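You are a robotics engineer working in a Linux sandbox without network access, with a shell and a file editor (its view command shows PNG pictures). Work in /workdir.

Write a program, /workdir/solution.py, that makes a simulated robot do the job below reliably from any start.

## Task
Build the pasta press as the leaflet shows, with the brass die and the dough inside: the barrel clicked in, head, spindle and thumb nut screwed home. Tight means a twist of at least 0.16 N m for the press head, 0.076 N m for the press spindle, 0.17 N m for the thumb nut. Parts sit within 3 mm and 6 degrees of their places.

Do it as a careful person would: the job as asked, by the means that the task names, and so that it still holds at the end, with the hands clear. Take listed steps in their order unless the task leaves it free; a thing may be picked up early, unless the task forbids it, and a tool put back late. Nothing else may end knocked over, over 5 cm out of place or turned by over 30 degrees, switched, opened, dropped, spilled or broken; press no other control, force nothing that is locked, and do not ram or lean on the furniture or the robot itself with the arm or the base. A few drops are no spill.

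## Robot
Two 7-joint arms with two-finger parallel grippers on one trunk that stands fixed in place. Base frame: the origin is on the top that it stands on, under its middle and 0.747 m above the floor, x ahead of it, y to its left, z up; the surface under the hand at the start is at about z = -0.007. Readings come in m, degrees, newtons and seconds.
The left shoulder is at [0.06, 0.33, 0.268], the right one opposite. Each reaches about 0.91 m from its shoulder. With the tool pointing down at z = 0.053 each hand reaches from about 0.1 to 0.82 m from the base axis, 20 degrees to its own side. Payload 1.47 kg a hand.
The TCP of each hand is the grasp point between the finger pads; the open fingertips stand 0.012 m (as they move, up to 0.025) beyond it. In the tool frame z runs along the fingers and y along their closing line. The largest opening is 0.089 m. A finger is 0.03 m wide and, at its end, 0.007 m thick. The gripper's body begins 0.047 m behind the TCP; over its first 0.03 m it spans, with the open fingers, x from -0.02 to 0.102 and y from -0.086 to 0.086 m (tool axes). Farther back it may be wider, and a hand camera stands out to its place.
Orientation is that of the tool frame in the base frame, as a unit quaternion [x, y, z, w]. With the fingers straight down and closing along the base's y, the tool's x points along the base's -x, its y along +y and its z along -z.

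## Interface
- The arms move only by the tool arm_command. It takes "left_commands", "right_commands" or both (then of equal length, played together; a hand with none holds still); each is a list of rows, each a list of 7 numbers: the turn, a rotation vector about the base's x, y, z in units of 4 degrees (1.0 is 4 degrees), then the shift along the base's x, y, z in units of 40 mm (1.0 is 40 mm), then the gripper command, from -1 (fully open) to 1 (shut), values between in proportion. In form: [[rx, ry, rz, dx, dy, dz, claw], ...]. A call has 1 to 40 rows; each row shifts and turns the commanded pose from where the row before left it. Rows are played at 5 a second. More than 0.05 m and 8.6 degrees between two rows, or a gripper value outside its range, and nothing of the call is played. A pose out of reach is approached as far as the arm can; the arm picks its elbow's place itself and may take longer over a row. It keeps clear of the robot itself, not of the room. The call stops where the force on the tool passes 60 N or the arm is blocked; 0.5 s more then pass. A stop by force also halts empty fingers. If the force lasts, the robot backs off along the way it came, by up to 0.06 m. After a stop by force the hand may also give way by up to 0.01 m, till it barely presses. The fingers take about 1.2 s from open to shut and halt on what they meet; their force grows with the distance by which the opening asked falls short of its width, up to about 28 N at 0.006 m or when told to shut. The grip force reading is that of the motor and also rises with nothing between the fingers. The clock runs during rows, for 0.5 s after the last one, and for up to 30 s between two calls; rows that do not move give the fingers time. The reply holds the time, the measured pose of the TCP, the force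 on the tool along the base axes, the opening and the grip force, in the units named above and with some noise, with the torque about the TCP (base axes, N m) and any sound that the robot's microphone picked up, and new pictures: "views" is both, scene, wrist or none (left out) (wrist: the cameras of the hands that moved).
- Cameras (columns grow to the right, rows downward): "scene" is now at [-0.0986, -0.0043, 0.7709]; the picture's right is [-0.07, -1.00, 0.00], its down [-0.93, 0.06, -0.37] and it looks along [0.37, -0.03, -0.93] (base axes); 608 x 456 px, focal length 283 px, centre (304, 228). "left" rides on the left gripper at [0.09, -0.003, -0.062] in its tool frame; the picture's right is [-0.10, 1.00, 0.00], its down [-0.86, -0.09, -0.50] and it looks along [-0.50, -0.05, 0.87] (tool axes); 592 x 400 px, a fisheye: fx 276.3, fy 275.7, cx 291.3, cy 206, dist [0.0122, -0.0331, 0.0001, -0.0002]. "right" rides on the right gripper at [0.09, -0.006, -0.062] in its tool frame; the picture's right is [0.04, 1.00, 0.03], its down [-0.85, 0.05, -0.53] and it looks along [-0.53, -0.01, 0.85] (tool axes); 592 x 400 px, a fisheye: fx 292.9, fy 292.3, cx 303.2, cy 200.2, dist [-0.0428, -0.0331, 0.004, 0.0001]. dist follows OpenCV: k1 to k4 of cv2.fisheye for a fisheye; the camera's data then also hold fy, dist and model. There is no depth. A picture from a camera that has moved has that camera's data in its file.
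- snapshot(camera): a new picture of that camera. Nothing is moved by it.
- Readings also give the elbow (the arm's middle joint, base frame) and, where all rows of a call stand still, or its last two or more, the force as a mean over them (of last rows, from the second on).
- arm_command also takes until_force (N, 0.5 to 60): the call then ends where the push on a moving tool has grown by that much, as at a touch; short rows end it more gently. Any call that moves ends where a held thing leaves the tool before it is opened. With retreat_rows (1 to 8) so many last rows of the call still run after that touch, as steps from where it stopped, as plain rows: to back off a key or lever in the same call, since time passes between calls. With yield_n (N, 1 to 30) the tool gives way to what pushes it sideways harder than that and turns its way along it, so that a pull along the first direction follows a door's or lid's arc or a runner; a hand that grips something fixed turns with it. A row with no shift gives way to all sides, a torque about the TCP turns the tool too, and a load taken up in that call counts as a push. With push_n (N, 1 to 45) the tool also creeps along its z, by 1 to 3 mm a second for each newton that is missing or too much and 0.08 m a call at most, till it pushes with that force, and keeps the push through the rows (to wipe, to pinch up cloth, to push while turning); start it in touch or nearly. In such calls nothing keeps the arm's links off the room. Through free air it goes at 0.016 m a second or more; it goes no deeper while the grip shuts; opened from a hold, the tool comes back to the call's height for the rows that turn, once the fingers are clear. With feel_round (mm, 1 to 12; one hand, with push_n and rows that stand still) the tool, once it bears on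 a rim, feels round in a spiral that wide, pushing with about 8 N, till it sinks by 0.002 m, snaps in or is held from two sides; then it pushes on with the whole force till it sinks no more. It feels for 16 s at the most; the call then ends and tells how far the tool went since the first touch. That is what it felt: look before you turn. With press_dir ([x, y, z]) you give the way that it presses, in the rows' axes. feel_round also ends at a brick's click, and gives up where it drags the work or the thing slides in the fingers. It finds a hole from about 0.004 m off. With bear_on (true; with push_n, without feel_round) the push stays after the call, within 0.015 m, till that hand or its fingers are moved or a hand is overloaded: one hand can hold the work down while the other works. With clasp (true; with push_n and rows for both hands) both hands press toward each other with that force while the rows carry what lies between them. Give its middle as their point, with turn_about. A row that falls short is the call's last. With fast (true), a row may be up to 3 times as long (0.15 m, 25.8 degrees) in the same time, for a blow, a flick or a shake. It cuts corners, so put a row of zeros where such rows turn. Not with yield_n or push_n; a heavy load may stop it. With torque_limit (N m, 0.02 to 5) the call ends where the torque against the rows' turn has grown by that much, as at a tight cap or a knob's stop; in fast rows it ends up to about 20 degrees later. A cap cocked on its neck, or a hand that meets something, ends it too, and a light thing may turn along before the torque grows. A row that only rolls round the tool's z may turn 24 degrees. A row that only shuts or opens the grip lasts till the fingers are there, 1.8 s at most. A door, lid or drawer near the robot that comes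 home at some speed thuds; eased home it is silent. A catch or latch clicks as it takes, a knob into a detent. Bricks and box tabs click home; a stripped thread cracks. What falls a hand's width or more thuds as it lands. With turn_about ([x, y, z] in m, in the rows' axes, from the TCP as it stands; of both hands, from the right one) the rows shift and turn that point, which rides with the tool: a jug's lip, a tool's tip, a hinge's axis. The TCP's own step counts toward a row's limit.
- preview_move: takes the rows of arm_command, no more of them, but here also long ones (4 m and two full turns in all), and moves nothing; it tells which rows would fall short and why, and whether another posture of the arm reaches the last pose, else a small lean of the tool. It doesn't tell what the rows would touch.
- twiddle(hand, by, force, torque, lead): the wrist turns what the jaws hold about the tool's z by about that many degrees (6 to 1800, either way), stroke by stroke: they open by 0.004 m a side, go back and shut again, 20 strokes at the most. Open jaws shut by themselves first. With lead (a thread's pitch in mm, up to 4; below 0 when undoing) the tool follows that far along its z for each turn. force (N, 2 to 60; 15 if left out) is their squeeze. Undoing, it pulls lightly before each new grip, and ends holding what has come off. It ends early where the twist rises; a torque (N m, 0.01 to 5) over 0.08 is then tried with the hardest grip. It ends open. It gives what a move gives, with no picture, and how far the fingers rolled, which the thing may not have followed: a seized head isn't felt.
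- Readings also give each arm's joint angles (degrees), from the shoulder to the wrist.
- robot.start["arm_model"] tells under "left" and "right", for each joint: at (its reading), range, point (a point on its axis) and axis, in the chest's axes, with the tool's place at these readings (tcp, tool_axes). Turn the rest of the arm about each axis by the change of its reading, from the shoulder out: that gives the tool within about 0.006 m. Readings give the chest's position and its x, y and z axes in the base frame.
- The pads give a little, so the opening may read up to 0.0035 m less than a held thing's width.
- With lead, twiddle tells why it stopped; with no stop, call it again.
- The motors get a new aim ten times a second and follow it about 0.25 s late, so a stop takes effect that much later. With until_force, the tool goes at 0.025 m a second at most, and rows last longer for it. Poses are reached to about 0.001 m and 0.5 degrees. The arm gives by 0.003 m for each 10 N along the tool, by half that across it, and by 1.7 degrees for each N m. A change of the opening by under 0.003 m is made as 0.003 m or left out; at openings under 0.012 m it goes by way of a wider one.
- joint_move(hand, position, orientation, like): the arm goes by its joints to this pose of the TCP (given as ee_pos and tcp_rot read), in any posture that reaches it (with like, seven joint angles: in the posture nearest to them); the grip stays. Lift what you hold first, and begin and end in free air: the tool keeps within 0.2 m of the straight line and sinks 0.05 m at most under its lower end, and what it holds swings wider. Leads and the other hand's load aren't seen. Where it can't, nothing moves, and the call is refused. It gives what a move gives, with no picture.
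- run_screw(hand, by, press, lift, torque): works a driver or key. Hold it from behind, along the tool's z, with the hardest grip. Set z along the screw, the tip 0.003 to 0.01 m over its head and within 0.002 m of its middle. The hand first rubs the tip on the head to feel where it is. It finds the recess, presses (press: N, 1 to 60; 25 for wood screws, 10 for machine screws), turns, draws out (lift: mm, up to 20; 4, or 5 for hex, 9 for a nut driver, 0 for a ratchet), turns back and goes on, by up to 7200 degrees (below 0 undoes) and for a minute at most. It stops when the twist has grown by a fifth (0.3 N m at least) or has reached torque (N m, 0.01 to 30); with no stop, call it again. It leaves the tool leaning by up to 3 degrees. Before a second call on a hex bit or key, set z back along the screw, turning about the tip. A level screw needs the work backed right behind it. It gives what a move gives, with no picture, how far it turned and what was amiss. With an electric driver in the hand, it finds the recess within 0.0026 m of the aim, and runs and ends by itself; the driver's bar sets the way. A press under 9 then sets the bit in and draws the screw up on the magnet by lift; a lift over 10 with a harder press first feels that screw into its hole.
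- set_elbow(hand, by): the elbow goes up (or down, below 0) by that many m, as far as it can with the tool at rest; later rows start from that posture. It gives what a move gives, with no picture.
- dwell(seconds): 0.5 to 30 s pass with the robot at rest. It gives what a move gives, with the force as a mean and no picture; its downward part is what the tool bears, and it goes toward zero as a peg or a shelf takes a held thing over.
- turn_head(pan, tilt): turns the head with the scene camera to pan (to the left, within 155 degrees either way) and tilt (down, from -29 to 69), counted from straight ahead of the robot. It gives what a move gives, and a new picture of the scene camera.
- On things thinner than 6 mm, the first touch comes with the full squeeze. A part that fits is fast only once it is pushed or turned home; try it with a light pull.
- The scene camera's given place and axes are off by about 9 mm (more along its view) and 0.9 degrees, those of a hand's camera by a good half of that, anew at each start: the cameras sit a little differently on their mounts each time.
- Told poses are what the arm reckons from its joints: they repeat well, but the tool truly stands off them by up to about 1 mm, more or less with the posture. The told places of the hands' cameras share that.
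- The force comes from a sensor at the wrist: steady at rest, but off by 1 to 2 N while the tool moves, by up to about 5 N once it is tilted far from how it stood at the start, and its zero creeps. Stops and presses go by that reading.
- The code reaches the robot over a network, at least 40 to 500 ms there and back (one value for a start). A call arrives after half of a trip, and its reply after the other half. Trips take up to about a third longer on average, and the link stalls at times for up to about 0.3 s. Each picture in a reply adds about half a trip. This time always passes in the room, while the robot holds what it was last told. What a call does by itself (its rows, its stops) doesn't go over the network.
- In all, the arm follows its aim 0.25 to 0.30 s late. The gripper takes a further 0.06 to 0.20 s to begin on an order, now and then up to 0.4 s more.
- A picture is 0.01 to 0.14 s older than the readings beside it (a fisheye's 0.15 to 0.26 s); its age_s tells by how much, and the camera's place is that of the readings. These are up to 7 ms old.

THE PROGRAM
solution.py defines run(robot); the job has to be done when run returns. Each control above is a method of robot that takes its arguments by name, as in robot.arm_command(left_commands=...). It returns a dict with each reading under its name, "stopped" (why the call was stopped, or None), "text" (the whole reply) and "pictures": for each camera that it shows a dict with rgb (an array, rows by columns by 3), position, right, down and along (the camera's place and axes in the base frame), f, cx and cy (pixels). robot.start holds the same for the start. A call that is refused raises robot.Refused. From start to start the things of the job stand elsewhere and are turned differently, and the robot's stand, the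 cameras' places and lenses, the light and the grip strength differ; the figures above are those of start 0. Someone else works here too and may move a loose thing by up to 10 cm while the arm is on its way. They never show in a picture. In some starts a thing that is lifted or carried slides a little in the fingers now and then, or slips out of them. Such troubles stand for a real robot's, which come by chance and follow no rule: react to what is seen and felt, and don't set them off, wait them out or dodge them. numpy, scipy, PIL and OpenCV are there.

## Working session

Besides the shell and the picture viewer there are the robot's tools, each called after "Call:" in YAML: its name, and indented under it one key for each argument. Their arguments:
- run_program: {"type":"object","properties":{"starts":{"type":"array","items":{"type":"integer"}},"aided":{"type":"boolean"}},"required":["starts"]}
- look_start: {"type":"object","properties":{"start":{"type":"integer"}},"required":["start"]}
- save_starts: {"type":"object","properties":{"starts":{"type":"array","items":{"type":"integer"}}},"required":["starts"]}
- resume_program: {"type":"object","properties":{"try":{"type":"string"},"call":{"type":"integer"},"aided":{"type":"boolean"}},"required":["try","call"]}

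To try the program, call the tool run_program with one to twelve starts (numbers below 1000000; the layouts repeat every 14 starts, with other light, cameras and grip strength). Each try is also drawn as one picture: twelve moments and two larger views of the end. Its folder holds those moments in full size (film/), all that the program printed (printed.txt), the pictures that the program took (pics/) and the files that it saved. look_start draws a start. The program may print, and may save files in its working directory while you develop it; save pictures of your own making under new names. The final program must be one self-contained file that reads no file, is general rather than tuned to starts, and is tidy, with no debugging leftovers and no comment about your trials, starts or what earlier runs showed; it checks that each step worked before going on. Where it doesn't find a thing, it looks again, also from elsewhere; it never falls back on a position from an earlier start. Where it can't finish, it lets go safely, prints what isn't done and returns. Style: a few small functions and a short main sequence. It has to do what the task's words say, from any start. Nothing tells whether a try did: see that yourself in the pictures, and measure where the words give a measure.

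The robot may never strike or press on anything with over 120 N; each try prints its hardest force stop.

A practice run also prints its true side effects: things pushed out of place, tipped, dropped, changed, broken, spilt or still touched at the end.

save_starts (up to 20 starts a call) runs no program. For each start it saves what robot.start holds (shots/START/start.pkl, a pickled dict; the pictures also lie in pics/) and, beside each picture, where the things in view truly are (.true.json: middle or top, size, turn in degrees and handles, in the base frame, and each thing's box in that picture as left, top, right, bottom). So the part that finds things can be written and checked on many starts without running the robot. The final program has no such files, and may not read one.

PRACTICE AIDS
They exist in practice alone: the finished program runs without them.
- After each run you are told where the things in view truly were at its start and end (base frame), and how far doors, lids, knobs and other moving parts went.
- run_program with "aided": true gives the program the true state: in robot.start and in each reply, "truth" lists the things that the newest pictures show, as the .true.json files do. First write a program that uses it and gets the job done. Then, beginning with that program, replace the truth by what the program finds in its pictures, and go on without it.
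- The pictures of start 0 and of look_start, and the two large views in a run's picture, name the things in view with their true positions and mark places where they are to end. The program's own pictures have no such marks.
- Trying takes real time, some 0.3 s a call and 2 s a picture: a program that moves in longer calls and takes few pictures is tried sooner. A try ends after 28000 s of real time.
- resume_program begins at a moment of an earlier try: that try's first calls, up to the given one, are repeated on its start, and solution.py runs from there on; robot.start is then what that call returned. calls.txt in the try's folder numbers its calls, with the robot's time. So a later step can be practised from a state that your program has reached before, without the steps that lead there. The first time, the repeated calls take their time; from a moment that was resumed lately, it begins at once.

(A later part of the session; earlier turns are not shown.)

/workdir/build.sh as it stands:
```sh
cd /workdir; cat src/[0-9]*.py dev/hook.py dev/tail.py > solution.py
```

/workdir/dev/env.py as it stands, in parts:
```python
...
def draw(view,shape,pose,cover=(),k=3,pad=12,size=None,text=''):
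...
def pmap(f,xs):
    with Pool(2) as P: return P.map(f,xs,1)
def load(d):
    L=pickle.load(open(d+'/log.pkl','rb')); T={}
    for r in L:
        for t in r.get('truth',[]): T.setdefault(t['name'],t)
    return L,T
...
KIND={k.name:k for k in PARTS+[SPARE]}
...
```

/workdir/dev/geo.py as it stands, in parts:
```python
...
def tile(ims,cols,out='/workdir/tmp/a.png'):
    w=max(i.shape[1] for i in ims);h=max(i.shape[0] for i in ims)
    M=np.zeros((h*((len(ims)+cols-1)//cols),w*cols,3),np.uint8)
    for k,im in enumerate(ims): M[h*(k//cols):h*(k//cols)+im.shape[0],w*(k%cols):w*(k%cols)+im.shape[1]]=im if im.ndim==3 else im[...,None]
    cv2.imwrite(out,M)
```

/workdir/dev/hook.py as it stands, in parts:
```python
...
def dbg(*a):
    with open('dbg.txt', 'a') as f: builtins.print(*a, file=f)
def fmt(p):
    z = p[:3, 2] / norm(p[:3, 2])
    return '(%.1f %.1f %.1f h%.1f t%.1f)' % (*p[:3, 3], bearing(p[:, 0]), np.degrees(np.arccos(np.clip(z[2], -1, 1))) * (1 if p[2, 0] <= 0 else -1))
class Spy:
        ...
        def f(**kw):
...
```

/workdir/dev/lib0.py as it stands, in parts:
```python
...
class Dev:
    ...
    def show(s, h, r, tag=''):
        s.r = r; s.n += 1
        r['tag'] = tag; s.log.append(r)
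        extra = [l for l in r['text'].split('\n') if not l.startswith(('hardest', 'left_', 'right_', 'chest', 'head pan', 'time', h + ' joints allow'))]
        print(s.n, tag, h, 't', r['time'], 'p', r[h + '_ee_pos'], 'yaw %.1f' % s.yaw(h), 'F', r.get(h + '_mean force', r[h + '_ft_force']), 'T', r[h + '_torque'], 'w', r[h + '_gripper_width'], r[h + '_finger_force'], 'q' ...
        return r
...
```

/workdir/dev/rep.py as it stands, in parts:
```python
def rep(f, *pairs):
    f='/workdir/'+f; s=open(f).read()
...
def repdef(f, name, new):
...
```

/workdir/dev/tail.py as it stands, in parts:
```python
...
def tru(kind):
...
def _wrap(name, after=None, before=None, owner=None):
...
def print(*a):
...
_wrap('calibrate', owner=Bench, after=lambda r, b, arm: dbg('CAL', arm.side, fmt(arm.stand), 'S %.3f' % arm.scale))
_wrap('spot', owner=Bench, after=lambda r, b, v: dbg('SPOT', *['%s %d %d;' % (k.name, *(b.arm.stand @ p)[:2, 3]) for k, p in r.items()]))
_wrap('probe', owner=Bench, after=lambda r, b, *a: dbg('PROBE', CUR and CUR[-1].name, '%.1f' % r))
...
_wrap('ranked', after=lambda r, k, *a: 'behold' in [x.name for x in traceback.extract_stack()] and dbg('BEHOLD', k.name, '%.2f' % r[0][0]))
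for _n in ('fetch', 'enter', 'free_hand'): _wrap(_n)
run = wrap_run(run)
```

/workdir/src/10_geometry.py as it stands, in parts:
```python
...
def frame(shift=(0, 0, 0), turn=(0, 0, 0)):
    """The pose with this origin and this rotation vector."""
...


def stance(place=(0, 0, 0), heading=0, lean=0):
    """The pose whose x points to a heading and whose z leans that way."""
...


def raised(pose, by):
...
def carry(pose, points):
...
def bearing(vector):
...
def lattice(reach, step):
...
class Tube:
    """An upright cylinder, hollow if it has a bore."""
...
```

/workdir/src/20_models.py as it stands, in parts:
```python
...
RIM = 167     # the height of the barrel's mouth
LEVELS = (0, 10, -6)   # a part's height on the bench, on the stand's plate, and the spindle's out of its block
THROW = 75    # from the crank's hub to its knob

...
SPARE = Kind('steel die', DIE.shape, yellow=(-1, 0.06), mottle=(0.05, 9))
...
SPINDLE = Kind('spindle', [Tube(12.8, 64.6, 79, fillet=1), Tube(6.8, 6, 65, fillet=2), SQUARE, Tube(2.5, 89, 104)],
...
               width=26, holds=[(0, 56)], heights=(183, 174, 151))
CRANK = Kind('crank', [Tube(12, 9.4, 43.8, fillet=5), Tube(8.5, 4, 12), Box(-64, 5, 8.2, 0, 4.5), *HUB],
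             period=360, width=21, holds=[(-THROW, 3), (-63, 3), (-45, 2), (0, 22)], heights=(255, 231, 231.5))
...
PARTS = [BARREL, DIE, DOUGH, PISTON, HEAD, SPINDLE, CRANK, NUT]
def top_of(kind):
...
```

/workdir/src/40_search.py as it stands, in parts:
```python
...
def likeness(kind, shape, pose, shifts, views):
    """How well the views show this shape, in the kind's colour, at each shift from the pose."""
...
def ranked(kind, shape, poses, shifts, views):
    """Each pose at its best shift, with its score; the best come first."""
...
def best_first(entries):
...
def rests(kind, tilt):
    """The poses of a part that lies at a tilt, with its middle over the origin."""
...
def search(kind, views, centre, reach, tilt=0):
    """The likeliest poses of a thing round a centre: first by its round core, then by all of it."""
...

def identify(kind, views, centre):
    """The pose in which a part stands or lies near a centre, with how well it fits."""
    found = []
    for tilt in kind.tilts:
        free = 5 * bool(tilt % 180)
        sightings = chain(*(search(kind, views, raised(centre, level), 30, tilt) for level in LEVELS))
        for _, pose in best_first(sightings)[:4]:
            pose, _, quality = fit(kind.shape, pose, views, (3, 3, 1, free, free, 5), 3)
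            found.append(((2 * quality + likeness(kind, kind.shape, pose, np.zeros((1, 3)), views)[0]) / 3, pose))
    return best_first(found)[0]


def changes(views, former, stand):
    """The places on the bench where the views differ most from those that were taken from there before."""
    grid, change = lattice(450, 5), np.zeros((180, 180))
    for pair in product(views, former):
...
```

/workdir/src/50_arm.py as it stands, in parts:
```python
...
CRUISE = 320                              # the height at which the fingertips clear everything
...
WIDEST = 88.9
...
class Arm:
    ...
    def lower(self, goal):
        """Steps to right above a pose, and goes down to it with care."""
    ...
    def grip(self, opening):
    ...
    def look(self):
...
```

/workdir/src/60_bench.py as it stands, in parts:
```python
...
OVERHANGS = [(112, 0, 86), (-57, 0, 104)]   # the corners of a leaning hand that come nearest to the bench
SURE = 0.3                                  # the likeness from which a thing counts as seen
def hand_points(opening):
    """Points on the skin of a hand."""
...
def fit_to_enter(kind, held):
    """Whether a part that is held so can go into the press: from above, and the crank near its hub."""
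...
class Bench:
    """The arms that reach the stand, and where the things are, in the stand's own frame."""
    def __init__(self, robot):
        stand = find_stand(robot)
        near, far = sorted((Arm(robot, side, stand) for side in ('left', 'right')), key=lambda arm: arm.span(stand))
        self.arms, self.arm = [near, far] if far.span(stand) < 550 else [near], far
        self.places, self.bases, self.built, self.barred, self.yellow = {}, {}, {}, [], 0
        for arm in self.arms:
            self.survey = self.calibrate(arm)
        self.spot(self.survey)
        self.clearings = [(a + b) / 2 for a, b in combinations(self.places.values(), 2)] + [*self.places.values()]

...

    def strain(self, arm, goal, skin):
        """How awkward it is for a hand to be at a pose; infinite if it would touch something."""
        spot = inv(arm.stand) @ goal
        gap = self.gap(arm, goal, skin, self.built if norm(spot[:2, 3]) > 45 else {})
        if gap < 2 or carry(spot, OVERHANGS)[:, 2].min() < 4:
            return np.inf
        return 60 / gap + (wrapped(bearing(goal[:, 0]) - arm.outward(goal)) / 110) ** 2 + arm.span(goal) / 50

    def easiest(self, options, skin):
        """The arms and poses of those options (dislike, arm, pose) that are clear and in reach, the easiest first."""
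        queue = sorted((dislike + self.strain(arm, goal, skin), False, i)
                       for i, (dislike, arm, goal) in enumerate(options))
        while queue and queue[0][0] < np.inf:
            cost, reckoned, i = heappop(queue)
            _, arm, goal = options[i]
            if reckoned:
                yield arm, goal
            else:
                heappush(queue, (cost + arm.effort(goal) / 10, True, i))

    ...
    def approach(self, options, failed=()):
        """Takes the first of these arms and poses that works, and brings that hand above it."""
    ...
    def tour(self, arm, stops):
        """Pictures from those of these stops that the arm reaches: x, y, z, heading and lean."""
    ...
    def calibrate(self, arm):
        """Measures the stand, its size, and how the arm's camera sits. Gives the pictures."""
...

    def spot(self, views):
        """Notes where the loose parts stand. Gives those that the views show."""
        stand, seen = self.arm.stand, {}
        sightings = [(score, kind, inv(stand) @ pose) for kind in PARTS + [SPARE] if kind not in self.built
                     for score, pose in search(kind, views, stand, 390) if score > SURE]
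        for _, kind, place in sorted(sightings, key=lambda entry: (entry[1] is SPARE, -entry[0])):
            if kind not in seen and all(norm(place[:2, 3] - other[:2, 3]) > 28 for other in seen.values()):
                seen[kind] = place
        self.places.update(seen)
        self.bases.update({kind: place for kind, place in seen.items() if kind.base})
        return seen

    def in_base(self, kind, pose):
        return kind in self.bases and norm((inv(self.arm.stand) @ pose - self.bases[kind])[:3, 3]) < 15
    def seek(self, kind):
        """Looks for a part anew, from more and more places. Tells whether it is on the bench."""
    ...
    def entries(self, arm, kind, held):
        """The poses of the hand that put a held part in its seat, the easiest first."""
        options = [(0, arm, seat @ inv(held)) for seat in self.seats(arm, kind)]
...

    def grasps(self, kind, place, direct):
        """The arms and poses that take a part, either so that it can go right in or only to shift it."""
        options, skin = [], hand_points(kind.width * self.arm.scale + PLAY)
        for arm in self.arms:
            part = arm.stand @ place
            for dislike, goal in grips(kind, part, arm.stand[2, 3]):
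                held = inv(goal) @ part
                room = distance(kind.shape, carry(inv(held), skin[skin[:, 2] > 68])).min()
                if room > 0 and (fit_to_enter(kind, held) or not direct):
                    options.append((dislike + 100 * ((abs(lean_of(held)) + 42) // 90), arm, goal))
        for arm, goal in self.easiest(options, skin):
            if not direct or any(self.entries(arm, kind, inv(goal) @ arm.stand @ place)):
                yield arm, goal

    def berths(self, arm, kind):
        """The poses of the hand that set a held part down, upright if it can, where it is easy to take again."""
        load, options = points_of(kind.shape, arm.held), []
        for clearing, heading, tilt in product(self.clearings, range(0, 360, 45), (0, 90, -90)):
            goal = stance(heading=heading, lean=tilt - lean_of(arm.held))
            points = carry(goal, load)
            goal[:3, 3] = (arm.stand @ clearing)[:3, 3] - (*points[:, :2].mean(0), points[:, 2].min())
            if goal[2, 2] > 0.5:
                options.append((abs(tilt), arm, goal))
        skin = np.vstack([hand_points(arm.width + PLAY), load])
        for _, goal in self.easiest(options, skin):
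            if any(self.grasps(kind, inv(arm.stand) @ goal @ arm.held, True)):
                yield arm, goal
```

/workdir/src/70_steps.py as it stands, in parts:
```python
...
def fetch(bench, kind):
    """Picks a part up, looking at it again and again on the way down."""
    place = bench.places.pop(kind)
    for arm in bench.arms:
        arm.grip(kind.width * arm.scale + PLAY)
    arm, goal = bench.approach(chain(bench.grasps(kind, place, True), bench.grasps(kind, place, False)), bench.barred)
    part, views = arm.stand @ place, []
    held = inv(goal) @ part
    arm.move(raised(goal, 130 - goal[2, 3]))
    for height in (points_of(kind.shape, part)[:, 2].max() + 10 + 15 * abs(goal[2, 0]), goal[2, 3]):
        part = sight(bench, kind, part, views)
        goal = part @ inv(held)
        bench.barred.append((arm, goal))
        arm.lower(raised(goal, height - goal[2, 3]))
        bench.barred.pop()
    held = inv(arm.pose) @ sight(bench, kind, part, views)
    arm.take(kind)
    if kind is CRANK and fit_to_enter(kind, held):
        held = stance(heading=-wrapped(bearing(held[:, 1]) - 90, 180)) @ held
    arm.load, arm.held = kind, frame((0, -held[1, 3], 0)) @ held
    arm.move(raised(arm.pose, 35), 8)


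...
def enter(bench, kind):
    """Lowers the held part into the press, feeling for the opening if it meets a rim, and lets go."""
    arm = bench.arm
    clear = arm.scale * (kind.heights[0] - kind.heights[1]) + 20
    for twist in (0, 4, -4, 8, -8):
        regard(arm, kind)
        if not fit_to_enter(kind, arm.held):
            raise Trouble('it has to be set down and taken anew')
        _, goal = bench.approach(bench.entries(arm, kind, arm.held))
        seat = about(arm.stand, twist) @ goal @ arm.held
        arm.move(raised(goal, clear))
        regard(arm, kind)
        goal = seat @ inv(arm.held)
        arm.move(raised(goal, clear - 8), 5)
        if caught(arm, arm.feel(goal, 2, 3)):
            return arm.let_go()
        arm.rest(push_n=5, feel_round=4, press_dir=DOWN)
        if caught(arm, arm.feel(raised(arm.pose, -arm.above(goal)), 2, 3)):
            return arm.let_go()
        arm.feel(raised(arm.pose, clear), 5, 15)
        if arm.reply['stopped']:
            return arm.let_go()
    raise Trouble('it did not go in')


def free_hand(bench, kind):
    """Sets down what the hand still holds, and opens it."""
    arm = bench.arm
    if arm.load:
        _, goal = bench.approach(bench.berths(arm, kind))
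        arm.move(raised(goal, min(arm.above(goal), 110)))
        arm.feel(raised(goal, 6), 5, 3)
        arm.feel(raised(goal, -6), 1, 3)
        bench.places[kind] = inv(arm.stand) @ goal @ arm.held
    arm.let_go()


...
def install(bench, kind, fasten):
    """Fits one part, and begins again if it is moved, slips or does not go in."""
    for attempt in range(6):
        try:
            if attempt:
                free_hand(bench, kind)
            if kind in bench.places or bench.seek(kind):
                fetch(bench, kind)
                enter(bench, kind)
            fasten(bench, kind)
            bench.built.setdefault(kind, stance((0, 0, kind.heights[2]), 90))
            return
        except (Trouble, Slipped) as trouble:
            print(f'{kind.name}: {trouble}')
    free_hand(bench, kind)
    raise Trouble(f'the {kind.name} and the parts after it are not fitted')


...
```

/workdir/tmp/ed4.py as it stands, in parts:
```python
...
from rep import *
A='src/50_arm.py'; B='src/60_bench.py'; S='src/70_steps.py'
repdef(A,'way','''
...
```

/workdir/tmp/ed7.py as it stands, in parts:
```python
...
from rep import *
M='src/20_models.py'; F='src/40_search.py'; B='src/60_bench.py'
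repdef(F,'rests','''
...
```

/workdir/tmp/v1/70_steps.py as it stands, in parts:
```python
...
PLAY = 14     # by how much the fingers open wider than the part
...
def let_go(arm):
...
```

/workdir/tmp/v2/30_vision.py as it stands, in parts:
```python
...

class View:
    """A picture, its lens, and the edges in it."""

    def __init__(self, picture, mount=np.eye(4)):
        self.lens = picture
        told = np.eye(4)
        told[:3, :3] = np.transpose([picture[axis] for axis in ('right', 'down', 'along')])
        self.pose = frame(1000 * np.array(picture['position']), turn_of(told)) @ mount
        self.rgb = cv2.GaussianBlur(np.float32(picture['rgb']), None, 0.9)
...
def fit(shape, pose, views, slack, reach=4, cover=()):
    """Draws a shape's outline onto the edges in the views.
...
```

```bash
cd /workdir && cat > tmp/t51.py <<'E'
exec(open('/workdir/dev/env.py').read())
C=pickle.load(open('/workdir/tmp/drops.pkl','rb')); ims=[]
for c in C:
    if (c['kind'],c['s']) not in [('barrel','127'),('spindle','120'),('spindle','150'),('thumb nut','107')]: continue
    k=KIND[c['kind']]; V=[View(*v) for v in c['close']]; st=c['stand']; ctr=1e3*np.array(c['t']['centre']); p=carry(inv(st),ctr); ce=st@frame((p[0]+8,p[1]-5,0)); print(k.name); F=[]
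    for tilt in (k.tilts[::2] if k is NUT else k.tilts[1:2]):
        free=5*bool(tilt%180)
        for sc,P in best_first(chain(*(search(k,V,raised(ce,l),30,tilt) for l in LEVELS)))[:8 if free else 1]:
            t=' %.2f h%d'%(sc,bearing(P[:,2]))
            for reach in (3,5):
                Q,_,q=fit(k.shape,P,V,(3,3,1,free,free,5),reach); l=likeness(k,k.shape,Q,np.zeros((1,3)),V)[0]
                t+=' | q%.2f l%.2f %s'%(q,l,(carry(Q,(0,0,55 if k is SPINDLE else top_of(k)/2))-ctr).round()); F.append((2*q+l,Q))
            print(t)
    ims+=[draw(v,k.shape,best_first(F)[0][1],size=230) for v in V]
tile(ims,6)
E
OMP_NUM_THREADS=1 python3 tmp/t51.py
```

```text
thumb nut
 0.67 h0 | q0.56 l0.70 [ 0.  0. 10.] | q0.56 l0.70 [ 0.  0. 10.]
 0.69 h0 | q0.54 l0.72 [1. 0. 9.] | q0.55 l0.72 [1. 0. 9.]
spindle
 0.32 h-116 | q0.43 l0.32 [-5.  2.  0.] | q0.44 l0.33 [-5.  1. -1.]
 0.28 h-116 | q0.42 l0.29 [-3. -1. -6.] | q0.44 l0.30 [-5.  1. -4.]
 0.28 h-126 | q0.41 l0.31 [ 1. -2. -0.] | q0.41 l0.30 [ 1. -2. -0.]
 0.25 h-106 | q0.30 l0.24 [ 1. -2. -1.] | q0.32 l0.22 [ 0. -0. -0.]
 0.24 h-126 | q0.36 l0.23 [-6.  5.  6.] | q0.41 l0.27 [-4.  3.  3.]
 0.23 h-126 | q0.40 l0.27 [-1. -2. -5.] | q0.40 l0.26 [-1. -2. -7.]
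 0.22 h-116 | q0.37 l0.24 [-5.  4.  5.] | q0.42 l0.26 [-4.  3.  4.]
 0.21 h-106 | q0.36 l0.25 [-4. -0. -6.] | q0.34 l0.24 [-3. -1. -4.]
barrel
 0.31 h-7 | q0.42 l0.31 [-2. -9. -4.] | q0.42 l0.30 [-2. -8. -5.]
 0.30 h-87 | q0.23 l0.29 [-24.  35.   2.] | q0.22 l0.28 [-24.  35.   2.]
 0.30 h-87 | q0.28 l0.29 [-23.  38.   6.] | q0.28 l0.29 [-23.  38.   6.]
 0.29 h-87 | q0.20 l0.28 [-25.  37.  -5.] | q0.24 l0.27 [-24.  40. -11.]
 0.29 h-7 | q0.37 l0.29 [ -1. -10.   6.] | q0.38 l0.29 [ -0. -12.   7.]
 0.29 h-97 | q0.29 l0.28 [12. 37.  6.] | q0.28 l0.27 [12. 37.  6.]
 0.28 h-97 | q0.24 l0.25 [11. 38. -4.] | q0.26 l0.23 [13. 38. -5.]
 0.28 h-97 | q0.25 l0.25 [ 14.  38. -10.] | q0.25 l0.25 [ 14.  38. -10.]
spindle
 0.25 h83 | q0.43 l0.29 [5. 1. 0.] | q0.44 l0.29 [5. 1. 0.]
 0.23 h73 | q0.35 l0.22 [-2.  2.  1.] | q0.37 l0.24 [-1.  1. -0.]
 0.20 h83 | q0.42 l0.24 [ 4. -1. -5.] | q0.43 l0.26 [ 4.  2. -2.]
 0.17 h-106 | q0.25 l0.17 [25. -9. 10.] | q0.24 l0.17 [24. -8.  9.]
 0.17 h-6 | q0.29 l0.18 [-12.  20.  -6.] | q0.25 l0.12 [-12.  19.  -9.]
 0.16 h-166 | q0.24 l0.16 [ 11. -14.  -1.] | q0.23 l0.16 [ 11. -14.  -1.]
 0.16 h173 | q0.26 l0.16 [12. -1. -2.] | q0.27 l0.16 [13. -1. -2.]
 0.14 h-16 | q0.29 l0.14 [-17.   1.  13.] | q0.31 l0.12 [-13.  -1.  16.]
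```

View /workdir/tmp/a.png

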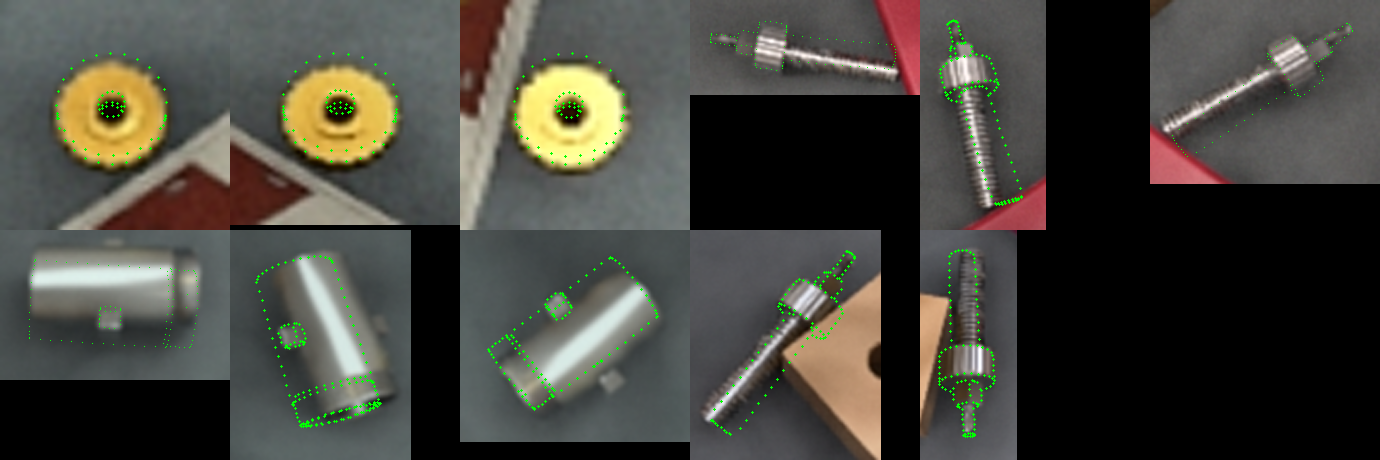

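```bash
cd /workdir && cat > tmp/t52.py <<'E'
exec(open('/workdir/dev/env.py').read())
C=pickle.load(open('/workdir/tmp/drops.pkl','rb'))
def one(c):
    k=KIND[c['kind']]; V=[View(*v) for v in c['close']]; st=c['stand']; ctr=1e3*np.array(c['t']['centre']); p=carry(inv(st),ctr); ce=st@frame((p[0]+6,p[1]-5,0)); txt=k.name+c['s']
    for shape in ([k.shape] if k is BARREL else [k.shape,k.shape+[Tube(6.9,z,z+3) for z in range(9,60,12)]]):
        t0=time.time(); F=[]
        poses=[frame(s)@ce@r@stance(heading=t) for s in lattice(16,16) for r in rests(k,k.tilts[1]) for t in ((55,72,90,108,125) if k is BARREL else (0,))]
        for sc,P in ranked(k,shape,poses,lattice(8,2),V)[:8]:
            Q,_,q=fit(shape,P,V,(3,3,.1,5,5,5),3); l=likeness(k,shape,Q,np.zeros((1,3)),V)[0]
            F.append((2*q+l,'%.2f q%.2f l%.2f h%d %s'%(sc,q,l,bearing(Q[:,2]),(carry(Q,(0,0,55 if k is SPINDLE else top_of(k)/2))-ctr).round())))
        txt+='\n   '+' | '.join(f[1] for f in best_first(F)[:4])+' %ds'%(time.time()-t0)
    return txt
if __name__=='__main__':
    for t in pmap(one,[c for c in C if c['kind'] in('barrel','spindle')]): print(t)
E
OMP_NUM_THREADS=1 python3 tmp/t52.py
```

```text
barrel100
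   0.32 q0.53 l0.47 h149 [ 0. -1. -0.] | 0.22 q0.53 l0.47 h149 [ 0. -1. -0.] | 0.35 q0.52 l0.46 h149 [ 0. -1. -0.] | 0.27 q0.45 l0.38 h149 [ 0. -1. -0.] 7s
spindle100
   0.16 q0.31 l0.17 h116 [-5. -1. -8.] | 0.11 q0.29 l0.11 h116 [-2. -6. -8.] | 0.13 q0.28 l0.12 h106 [ -8.  -1. -11.] | 0.12 q0.29 l0.09 h-175 [ 14.   6. -12.] 1s
   0.12 q0.28 l0.12 h-13 [  0.   6. -10.] | 0.07 q0.27 l0.09 h-165 [  4.   6. -13.] | 0.08 q0.27 l0.06 h-21 [-3. -2. -7.] | 0.07 q0.26 l0.06 h86 [19.  2. -9.] 2s
barrel107
   0.26 q0.52 l0.44 h96 [-0.  1. -0.] | 0.31 q0.52 l0.44 h96 [-0.  1. -0.] | 0.28 q0.51 l0.44 h96 [-0.  1. -0.] | 0.24 q0.51 l0.44 h96 [-0.  1. -0.] 7s
spindle107
   0.28 q0.48 l0.34 h-128 [-0.  1.  0.] | 0.20 q0.40 l0.24 h-122 [-3.  3.  0.] | 0.17 q0.35 l0.25 h-136 [ 3. -3. -1.] | 0.15 q0.33 l0.17 h-127 [ 7. -5.  1.] 1s
   0.06 q0.34 l0.04 h50 [ 4. -5. -1.] | 0.06 q0.33 l0.04 h59 [-1. 12.  1.] | 0.08 q0.30 l0.07 h68 [-7.  4.  2.] | 0.07 q0.28 l0.09 h32 [17.  1.  5.] 3s
barrel120
   0.31 q0.51 l0.50 h17 [ 1. -0.  1.] | 0.29 q0.51 l0.50 h17 [ 1. -0.  1.] | 0.28 q0.51 l0.50 h18 [ 1. -0.  1.] | 0.31 q0.42 l0.41 h16 [ 1. -0. -0.] 7s
spindle120
   0.29 q0.43 l0.31 h-117 [-5.  1. -1.] | 0.29 q0.41 l0.28 h-125 [ 2. -2. -1.] | 0.21 q0.37 l0.21 h-124 [ 5. -4.  1.] | 0.19 q0.32 l0.21 h-118 [ 6. -4.  1.] 1s
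   0.08 q0.30 l0.08 h-117 [-8.  3. -0.] | 0.09 q0.27 l0.11 h-107 [-10.   3.   3.] | 0.07 q0.29 l0.07 h69 [-6. 12.  0.] | 0.09 q0.28 l0.08 h45 [22. 12. -1.] 3s
barrel127
   0.31 q0.52 l0.34 h-5 [-0. -0. -1.] | 0.30 q0.52 l0.33 h-5 [ 0.  1. -2.] | 0.28 q0.46 l0.27 h-7 [ 1.  3. -1.] | 0.24 q0.45 l0.24 h-7 [ 1.  3. -1.] 7s
barrel150
   0.24 q0.53 l0.47 h-120 [ 1.  0. -1.] | 0.25 q0.52 l0.47 h-120 [ 1.  0. -1.] | 0.36 q0.52 l0.44 h-119 [ 1.  0. -1.] | 0.23 q0.52 l0.44 h-119 [ 1.  0. -1.] 7s
spindle150
   0.24 q0.39 l0.24 h83 [4. 1. 0.] | 0.20 q0.37 l0.22 h74 [ 3. -0.  3.] | 0.22 q0.35 l0.24 h71 [-4.  3.  1.] | 0.20 q0.35 l0.20 h83 [-1.  1. -0.] 0s
   0.10 q0.29 l0.10 h104 [ 4. 23. -1.] | 0.11 q0.28 l0.11 h92 [12.  1.  1.] | 0.10 q0.25 l0.12 h-178 [ 7. 13.  2.] | 0.12 q0.24 l0.12 h-175 [11. -7. -1.] 2s
```

```bash
cd /workdir && cat > tmp/ed8.py <<'E'
import sys; sys.path.insert(0,'/workdir/dev')
from rep import *
M='src/20_models.py'; F='src/40_search.py'; B='src/60_bench.py'; S='src/70_steps.py'
rep(M,"LEVELS = (0, 10, -6)   # a part's height on the bench, on the stand's plate, and the spindle's out of its block\n","")
repdef(F,'identify','''
def identify(kind, views, centre):
    """How a part stands or lies near a centre, on the bench or on the stand's plate, and how well that fits."""
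    found = []
    for tilt in kind.tilts:
        lying = bool(tilt % 180)
        levels = (0, -6) if kind.base and not tilt else (0, 10)
        turns = range(0, kind.period or 1, 18 if lying else 6)
        poses = [frame(shift + (0, 0, level)) @ centre @ rest @ stance(heading=turn)
                 for shift, level, rest, turn in product(lattice(16, 16), levels, rests(kind, tilt), turns)]
        for _, pose in ranked(kind, kind.shape, poses, lattice(8, 2), views)[:8]:
            pose, _, quality = fit(kind.shape, pose, views, (3, 3, 0.1, 5 * lying, 5 * lying, 5), 3)
            found.append(((2 * quality + likeness(kind, kind.shape, pose, HERE, views)[0]) / 3, pose))
    return best_first(found)[0]
''')
rep('src/30_vision.py',"class View:","HERE = np.zeros((1, 3))   # no shift\n\n\nclass View:")
rep(S,"np.zeros((1, 3))","HERE")
rep(B,"""        for arm in self.arms:
            self.survey = self.calibrate(arm)
        self.spot(self.survey)
""","""        views = [self.calibrate(arm) for arm in self.arms][-1]
        self.former = self.survey(0)
        self.spot(views[4:] + self.former)
""",
'''    def strain(self, arm, goal, skin):''','''    def strain(self, arm, goal, skin, built):''',
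"self.built if norm(spot[:2, 3]) > 45 else {})","built)",
"        spot = inv(arm.stand) @ goal\n        gap","        gap","carry(spot, OVERHANGS)","carry(inv(arm.stand) @ goal, OVERHANGS)",
"def easiest(self, options, skin):","def easiest(self, options, skin, built):","self.strain(arm, goal, skin)","self.strain(arm, goal, skin, built)",
'return self.easiest(options, hand_points(kind.width * arm.scale + PLAY))','return self.easiest(options, hand_points(kind.width * arm.scale + PLAY), {})',
'for arm, goal in self.easiest(options, skin):','for arm, goal in self.easiest(options, skin, self.built):',
'for _, goal in self.easiest(options, skin):','for _, goal in self.easiest(options, skin, self.built):')
repdef(B,'seek','''
    def survey(self, y):
        """Pictures of the bench all round, from above the stand or from beside it."""
        self.arms[-1].grip(WIDEST)
        return self.tour(self.arms[-1], [(0, y, CRUISE, heading, 0) for heading in range(-150, 151, 60)])

    def suspects(self, kind):
        """Places where a part may be: where it seems to stand and where the bench has changed, from more and more views."""
        views, stand = [], self.arms[-1].stand
        for y in (0, 190, -190):
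            views += self.survey(y)
            found = [(self.spot(views).get(kind, 0), stand @ self.places.pop(kind, np.eye(4)))]
            for centre in changes(views, self.former, stand) if y == 0 else ():
                found += best_first(search(kind, views, centre, 30, tilt)[0] for tilt in kind.tilts)[:1]
            taken = [(0, 0), *(place[:2, 3] for place in self.places.values())]
            for score, pose in best_first(found)[:4]:
                middle = carry(inv(stand) @ pose, (0, 0, top_of(kind) / 2))[:2]
                if score > 0.2 and norm(middle - taken, axis=1).min() > 22:
                    taken.append(middle)
                    yield inv(stand) @ pose

    def inspect(self, kind, place):
        """Looks closely at a place from three sides. If the part is there, notes how it stands or lies."""
        arm, views = self.arm, []
        x, y, _ = carry(place, (0, 0, top_of(kind) / 2))
        arm.grip(WIDEST)
        for heading in (0, 120, 240):
            options = [(back / 10 + abs(turn) / 10 + lean / 4, arm,
                        stance(carry(arm.stand, (x * (1 - back / 500), y * (1 - back / 500), 55 + top_of(kind) + back)),
                               heading + turn, lean))
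                       for back, turn, lean in product((0, 40, 90, 150), (-40, 0, 40), (0, 20))]
            with suppress(Trouble):
                arm.lower(self.approach(self.easiest(options, hand_points(WIDEST), self.built))[1])
                views.append(arm.look())
        score, pose = identify(kind, views, arm.stand @ frame((x, y, 0))) if views else (0, None)
        if score > 0.35:
            self.places[kind] = inv(arm.stand) @ pose
        return kind in self.places

    def find(self, kind):
        """Tells whether a part is on the bench; looks for it if its place is not known."""
        return kind in self.places or any(self.inspect(kind, place) for place in self.suspects(kind))
''')
repdef(B,'spot','''
    def spot(self, views):
        """Notes where the loose parts stand. Gives the scores of those that the views show."""
        stand, seen = self.arm.stand, {}
        sightings = [(score, kind, inv(stand) @ pose) for kind in PARTS + [SPARE] if kind not in self.built
                     for score, pose in search(kind, views, stand, 390) if score > SURE]
        for score, kind, place in sorted(sightings, key=lambda entry: (entry[1] is SPARE, -entry[0])):
            if kind not in seen and all(norm((place - self.places[other])[:2, 3]) > 28 for other in seen):
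                seen[kind], self.places[kind] = score, place
                if kind.base:
                    self.bases[kind] = place
        return seen
''')
rep(S,"if kind in bench.places or bench.seek(kind):","if bench.find(kind):",
"""        bench.places[kind] = inv(arm.stand) @ goal @ arm.held
    arm.let_go()
""","""        arm.let_go()
        bench.inspect(kind, inv(arm.stand) @ goal @ arm.held)
    else:
        arm.let_go()
""",
"""    if kind is CRANK and fit_to_enter(kind, held):
        held = stance(""","""    held = frame(turn=np.degrees(held[1, 2]) * np.cross((0, 1, 0), held[:3, 2]) / arm.scale ** 2) @ held
    if kind is CRANK and fit_to_enter(kind, held):
        held = stance(""")
rep('dev/tail.py',"(b.arm.stand @ p)[:2, 3]) for k, p in r.items()","(b.arm.stand @ b.places[k])[:2, 3], p) for k, p in r.items()","'%s %d %d;'","'%s %d %d %.2f;'",
"for _n in (","_wrap('identify', after=lambda r, k, *a: dbg('IDENT', k.name, '%.2f' % r[0], fmt(r[1]), tru(k)))\nfor _n in (")
E
python3 tmp/ed8.py; sh build.sh; python3 -c "import solution"
```

```text
(no output)
```

```bash
cd /workdir && wc -l src/*.py dev/*.py && cat src/10_geometry.py src/20_models.py
```

```text
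   171 src/10_geometry.py
    54 src/20_models.py
   114 src/30_vision.py
    91 src/40_search.py
   204 src/50_arm.py
   293 src/60_bench.py
   213 src/70_steps.py
    32 dev/ba.py
    43 dev/drop.py
    32 dev/e1.py
    20 dev/e10.py
    52 dev/e11.py
    29 dev/e12.py
    26 dev/e13.py
    28 dev/e2.py
    25 dev/e3.py
    31 dev/e4.py
    37 dev/e5.py
    32 dev/e6.py
    29 dev/e7.py
    24 dev/e8.py
    27 dev/e9.py
    74 dev/env.py
    39 dev/geo.py
    44 dev/hook.py
   129 dev/lib0.py
    20 dev/lib1.py
    36 dev/m1.py
     9 dev/m2.py
    12 dev/rep.py
    26 dev/s1.py
    34 dev/tail.py
    26 dev/x1.py
  2056 total
"""Builds the pasta press: barrel, brass die, dough, piston, head, spindle, crank, thumb nut.

Lengths are in millimetres and angles in degrees; a pose is a 4 x 4 matrix in the base frame.
"""
from contextlib import suppress
from dataclasses import dataclass
from functools import partial
from heapq import heappop, heappush
from itertools import chain, combinations, product

import cv2
import numpy as np
from numpy.linalg import inv, norm
from scipy.spatial.transform import Rotation


class Trouble(Exception):
    """A step did not go as intended."""


class Slipped(Exception):
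    """The hand has lost its part."""


# ---------------------------------------------------------------- geometry

def frame(shift=(0, 0, 0), turn=(0, 0, 0)):
    """The pose with this origin and this rotation vector."""
    pose = np.eye(4)
    pose[:3, :3] = cv2.Rodrigues(np.radians(np.array(turn, float)))[0]
    pose[:3, 3] = shift
    return pose


def stance(place=(0, 0, 0), heading=0, lean=0):
    """The pose whose x points to a heading and whose z leans that way."""
    return frame(place, (0, 0, heading)) @ frame(turn=(0, lean, 0))


def raised(pose, by):
    return frame((0, 0, by)) @ pose


def about(pose, turn):
    """The motion that turns things about a pose's z."""
    return pose @ stance(heading=turn) @ inv(pose)


def carry(pose, points):
    return np.asarray(points) @ pose[:3, :3].T + pose[:3, 3]


def turn_of(pose):
    return np.degrees(cv2.Rodrigues(pose[:3, :3])[0].ravel())


def bearing(vector):
    return np.degrees(np.arctan2(vector[1], vector[0]))


def lean_of(pose):
    """By how much a pose's z leans toward x."""
    return bearing(pose[2::-2, 2])


def alike(pose, other, shift, turn):
    between = inv(pose) @ other
    return norm(between[:3, 3]) < shift and norm(turn_of(between)) < turn


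def wrapped(angle, period=360):
    return (angle + period / 2) % period - period / 2


def lattice(reach, step):
    marks = np.arange(step / 2 - reach, reach, step)
    return np.array(list(product(marks, marks, [0])))


def slopes_of(function, numbers):
    here = function(numbers)
    return 1000 * np.transpose([function(numbers + nudge) - here for nudge in np.eye(len(numbers)) / 1000])


def line(start, end):
    """Points along an edge, and the edge's direction at each."""
    along = np.subtract(end, start, dtype=float)
    count = int(np.clip(norm(along) / 3, 3, 12))
    points = start + np.outer((np.arange(count) + 1) / (count + 1), along)
    return np.c_[points, np.tile(along / norm(along), (count, 1))]


@dataclass
class Tube:
    """An upright cylinder, hollow if it has a bore."""
    radius: float
    foot: float
    top: float
    bore: float = 0
    x: float = 0
    y: float = 0
    fillet: float = 0

    def distance(self, p):
        r = np.hypot(p[..., 0] - self.x, p[..., 1] - self.y)
        ends = np.maximum(p[..., 2] - self.top, self.foot - p[..., 2])
        solid = corner(r - self.radius + self.fillet, ends + self.fillet) - self.fillet
        return np.maximum(solid, self.bore - r) if self.bore else solid

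    def edges(self, eye):
        toward = complex(eye[0] - self.x, eye[1] - self.y)
        for r, (z, up) in product(filter(None, (self.radius, self.bore)), ((self.foot, -1), (self.top, 1))):
            out = np.exp(1j * np.linspace(0, 2 * np.pi, 12 + int(r), endpoint=False))
            grazed = abs(eye[2] - z) + 1j * abs((toward / out).real - r)
            cut = (1 + 1j - grazed / abs(grazed)) * self.fillet * (r == self.radius)
            rim = complex(self.x, self.y) + out * (r - cut.real)
            yield np.stack([rim.real, rim.imag, z - up * cut.imag, -out.imag, out.real, 0 * out.real], 1)
        for side in (-1, 1) * bool(abs(toward) > self.radius):
            a = np.angle(toward) + side * np.arccos(self.radius / abs(toward))
            x, y = self.x + self.radius * np.cos(a), self.y + self.radius * np.sin(a)
            yield line((x, y, self.foot), (x, y, self.top))


@dataclass
class Box:
    """A block that lies along x, evenly about y = 0."""
    back: float
    front: float
    half: float
    foot: float
    top: float

    def distance(self, p):
        side = corner(np.maximum(p[..., 0] - self.front, self.back - p[..., 0]),
                      abs(p[..., 1]) - self.half)
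        return corner(side, np.maximum(p[..., 2] - self.top, self.foot - p[..., 2]))

    def edges(self, eye):
        ends = list(product((self.back, self.front), (-self.half, self.half), (self.foot, self.top)))
        for i, bit in product(range(8), (1, 2, 4)):
            if not i & bit:
                yield line(ends[i], ends[i | bit])


def corner(a, b):
    """Joins the signed distances to two faces that meet at a right angle."""
    return np.hypot(np.maximum(a, 0), np.maximum(b, 0)) + np.minimum(np.maximum(a, b), 0)


def distance(shape, points):
    return np.min([solid.distance(points) for solid in shape], axis=0)


def edges_of(shape, eye=(0, 0, 1000)):
    return np.vstack([edge for solid in shape for edge in solid.edges(eye)])


def points_of(shape, pose):
    return carry(pose, edges_of(shape)[:, :3])


def outline(shape, eye, cover=()):
    """The edge points of a shape that can be seen from the eye, with their directions."""
    edges = edges_of(shape, eye)
    rays = eye - edges[:, :3]
    rays /= norm(rays, axis=1, keepdims=True)
    steps = edges[:, None, :3] + rays[:, None] * np.geomspace(1, 130, 36)[:, None]
    seen = edges[distance([*shape, *cover], steps).min(1) > -0.05]
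    return seen[:, :3], seen[:, 3:]


# ---------------------------------------------------------------- the press

@dataclass(eq=False)
class Kind:
    """A thing at its nominal size, as it stands upright on the bench."""
    name: str
    shape: list
    base: tuple = ()          # what it stands in
    red: tuple = (-1, 1)      # the range of red against green on its top
    yellow: tuple = (-1, 1)   # the range of green against blue there
    mottle: tuple = (0, 9)    # the range of the unevenness of the brightness there
    period: int = 0           # the turn after which it looks the same; 0 if it is round
    tilts: tuple = (0, 90)    # how it may lie after a fall
    width: float = 0          # between the fingers
    holds: tuple = ()         # x and z of the places for the fingertips, the best first
    heights: tuple = ()       # its height in the press at first touch, when entered, and at home


RING = Tube(33.7, 100.1, 124.8, 22.85)
COLUMN = Tube(13, 10, 120, 0, 58)
BOLTS = [Tube(4.9, 14.9, 15.1, 0, 20 + x, y) for x, y in product((-51.85, 51.85), repeat=2)]
CASTING = [Box(-44, 84, 64, 0, 10), COLUMN, Box(30, 50, 9, 102, 120)]
LUGS = [Box(21, 30.4, 4.4, 35.5, 45.7), Box(-30.4, -21, 4.4, 35.5, 45.7)]
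SQUARE = Box(-4.5, 4.5, 4.5, 79, 89.8)
HUB = [Box(-85.9, -64.1, 10.8, 0, 10.5), Box(-80.2, -69.8, 5.2, 10.5, 10.6)]
RIM = 167     # the height of the barrel's mouth
THROW = 75    # from the crank's hub to its knob

STAND = Kind('stand', [RING, *BOLTS, *CASTING], red=(0.3, 1), period=360)
BARREL = Kind('barrel', [Tube(21.1, 70, 85, 18.5), Tube(21.5, 0, 72.4), Tube(14.5, -0.1, 4), *LUGS],
              period=180, tilts=(0, 90, 180), width=43, holds=[(0, 59)], heights=(125, 83, 82))
DIE = Kind('brass die', [Tube(17.6, 0, 16, fillet=1)], yellow=(0.22, 1),
           width=36, holds=[(0, 8.5)], heights=(RIM, 162, 86))
SPARE = Kind('steel die', DIE.shape, yellow=(-1, 0.06), mottle=(0.05, 9))
DOUGH = Kind('dough', [Tube(17, 0, 33.7, fillet=4)], yellow=(0.13, 0.35), mottle=(0, 0.04),
             width=34, holds=[(0, 16)], heights=(RIM, 157, 102))
PISTON = Kind('piston', [Tube(18, 0, 19.7, fillet=1)], yellow=(-1, 0.06), mottle=(0, 0.02),
              width=36, holds=[(0, 11)], heights=(RIM, 161, 138))
HEAD = Kind('head', [Tube(26.5, 0, 21, 7.4), Tube(13, 21, 28, 7.4)],
            tilts=(0, 90, 180), width=52, holds=[(0, 3), (0, 13)], heights=(RIM, 160, 153))
SPINDLE = Kind('spindle', [Tube(12.8, 64.6, 79, fillet=1), Tube(6.8, 6, 65, fillet=2), SQUARE, Tube(2.5, 89, 104)],
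               base=[Box(-30, 30, 30, 0, 32)], period=90, tilts=(0, 84),
               width=26, holds=[(0, 56)], heights=(183, 174, 151))
CRANK = Kind('crank', [Tube(12, 9.4, 43.8, fillet=5), Tube(8.5, 4, 12), Box(-64, 5, 8.2, 0, 4.5), *HUB],
             period=360, width=21, holds=[(-THROW, 3), (-63, 3), (-45, 2), (0, 22)], heights=(255, 231, 231.5))
NUT = Kind('thumb nut', [Tube(12.6, 4, 15, 3.1), Tube(5.8, 0, 4, 3.1)],
           tilts=(0, 90, 180), width=25, holds=[(0, 4)], heights=(255, 249, 243))
PARTS = [BARREL, DIE, DOUGH, PISTON, HEAD, SPINDLE, CRANK, NUT]


def top_of(kind):
    return max(solid.top for solid in kind.shape)
```

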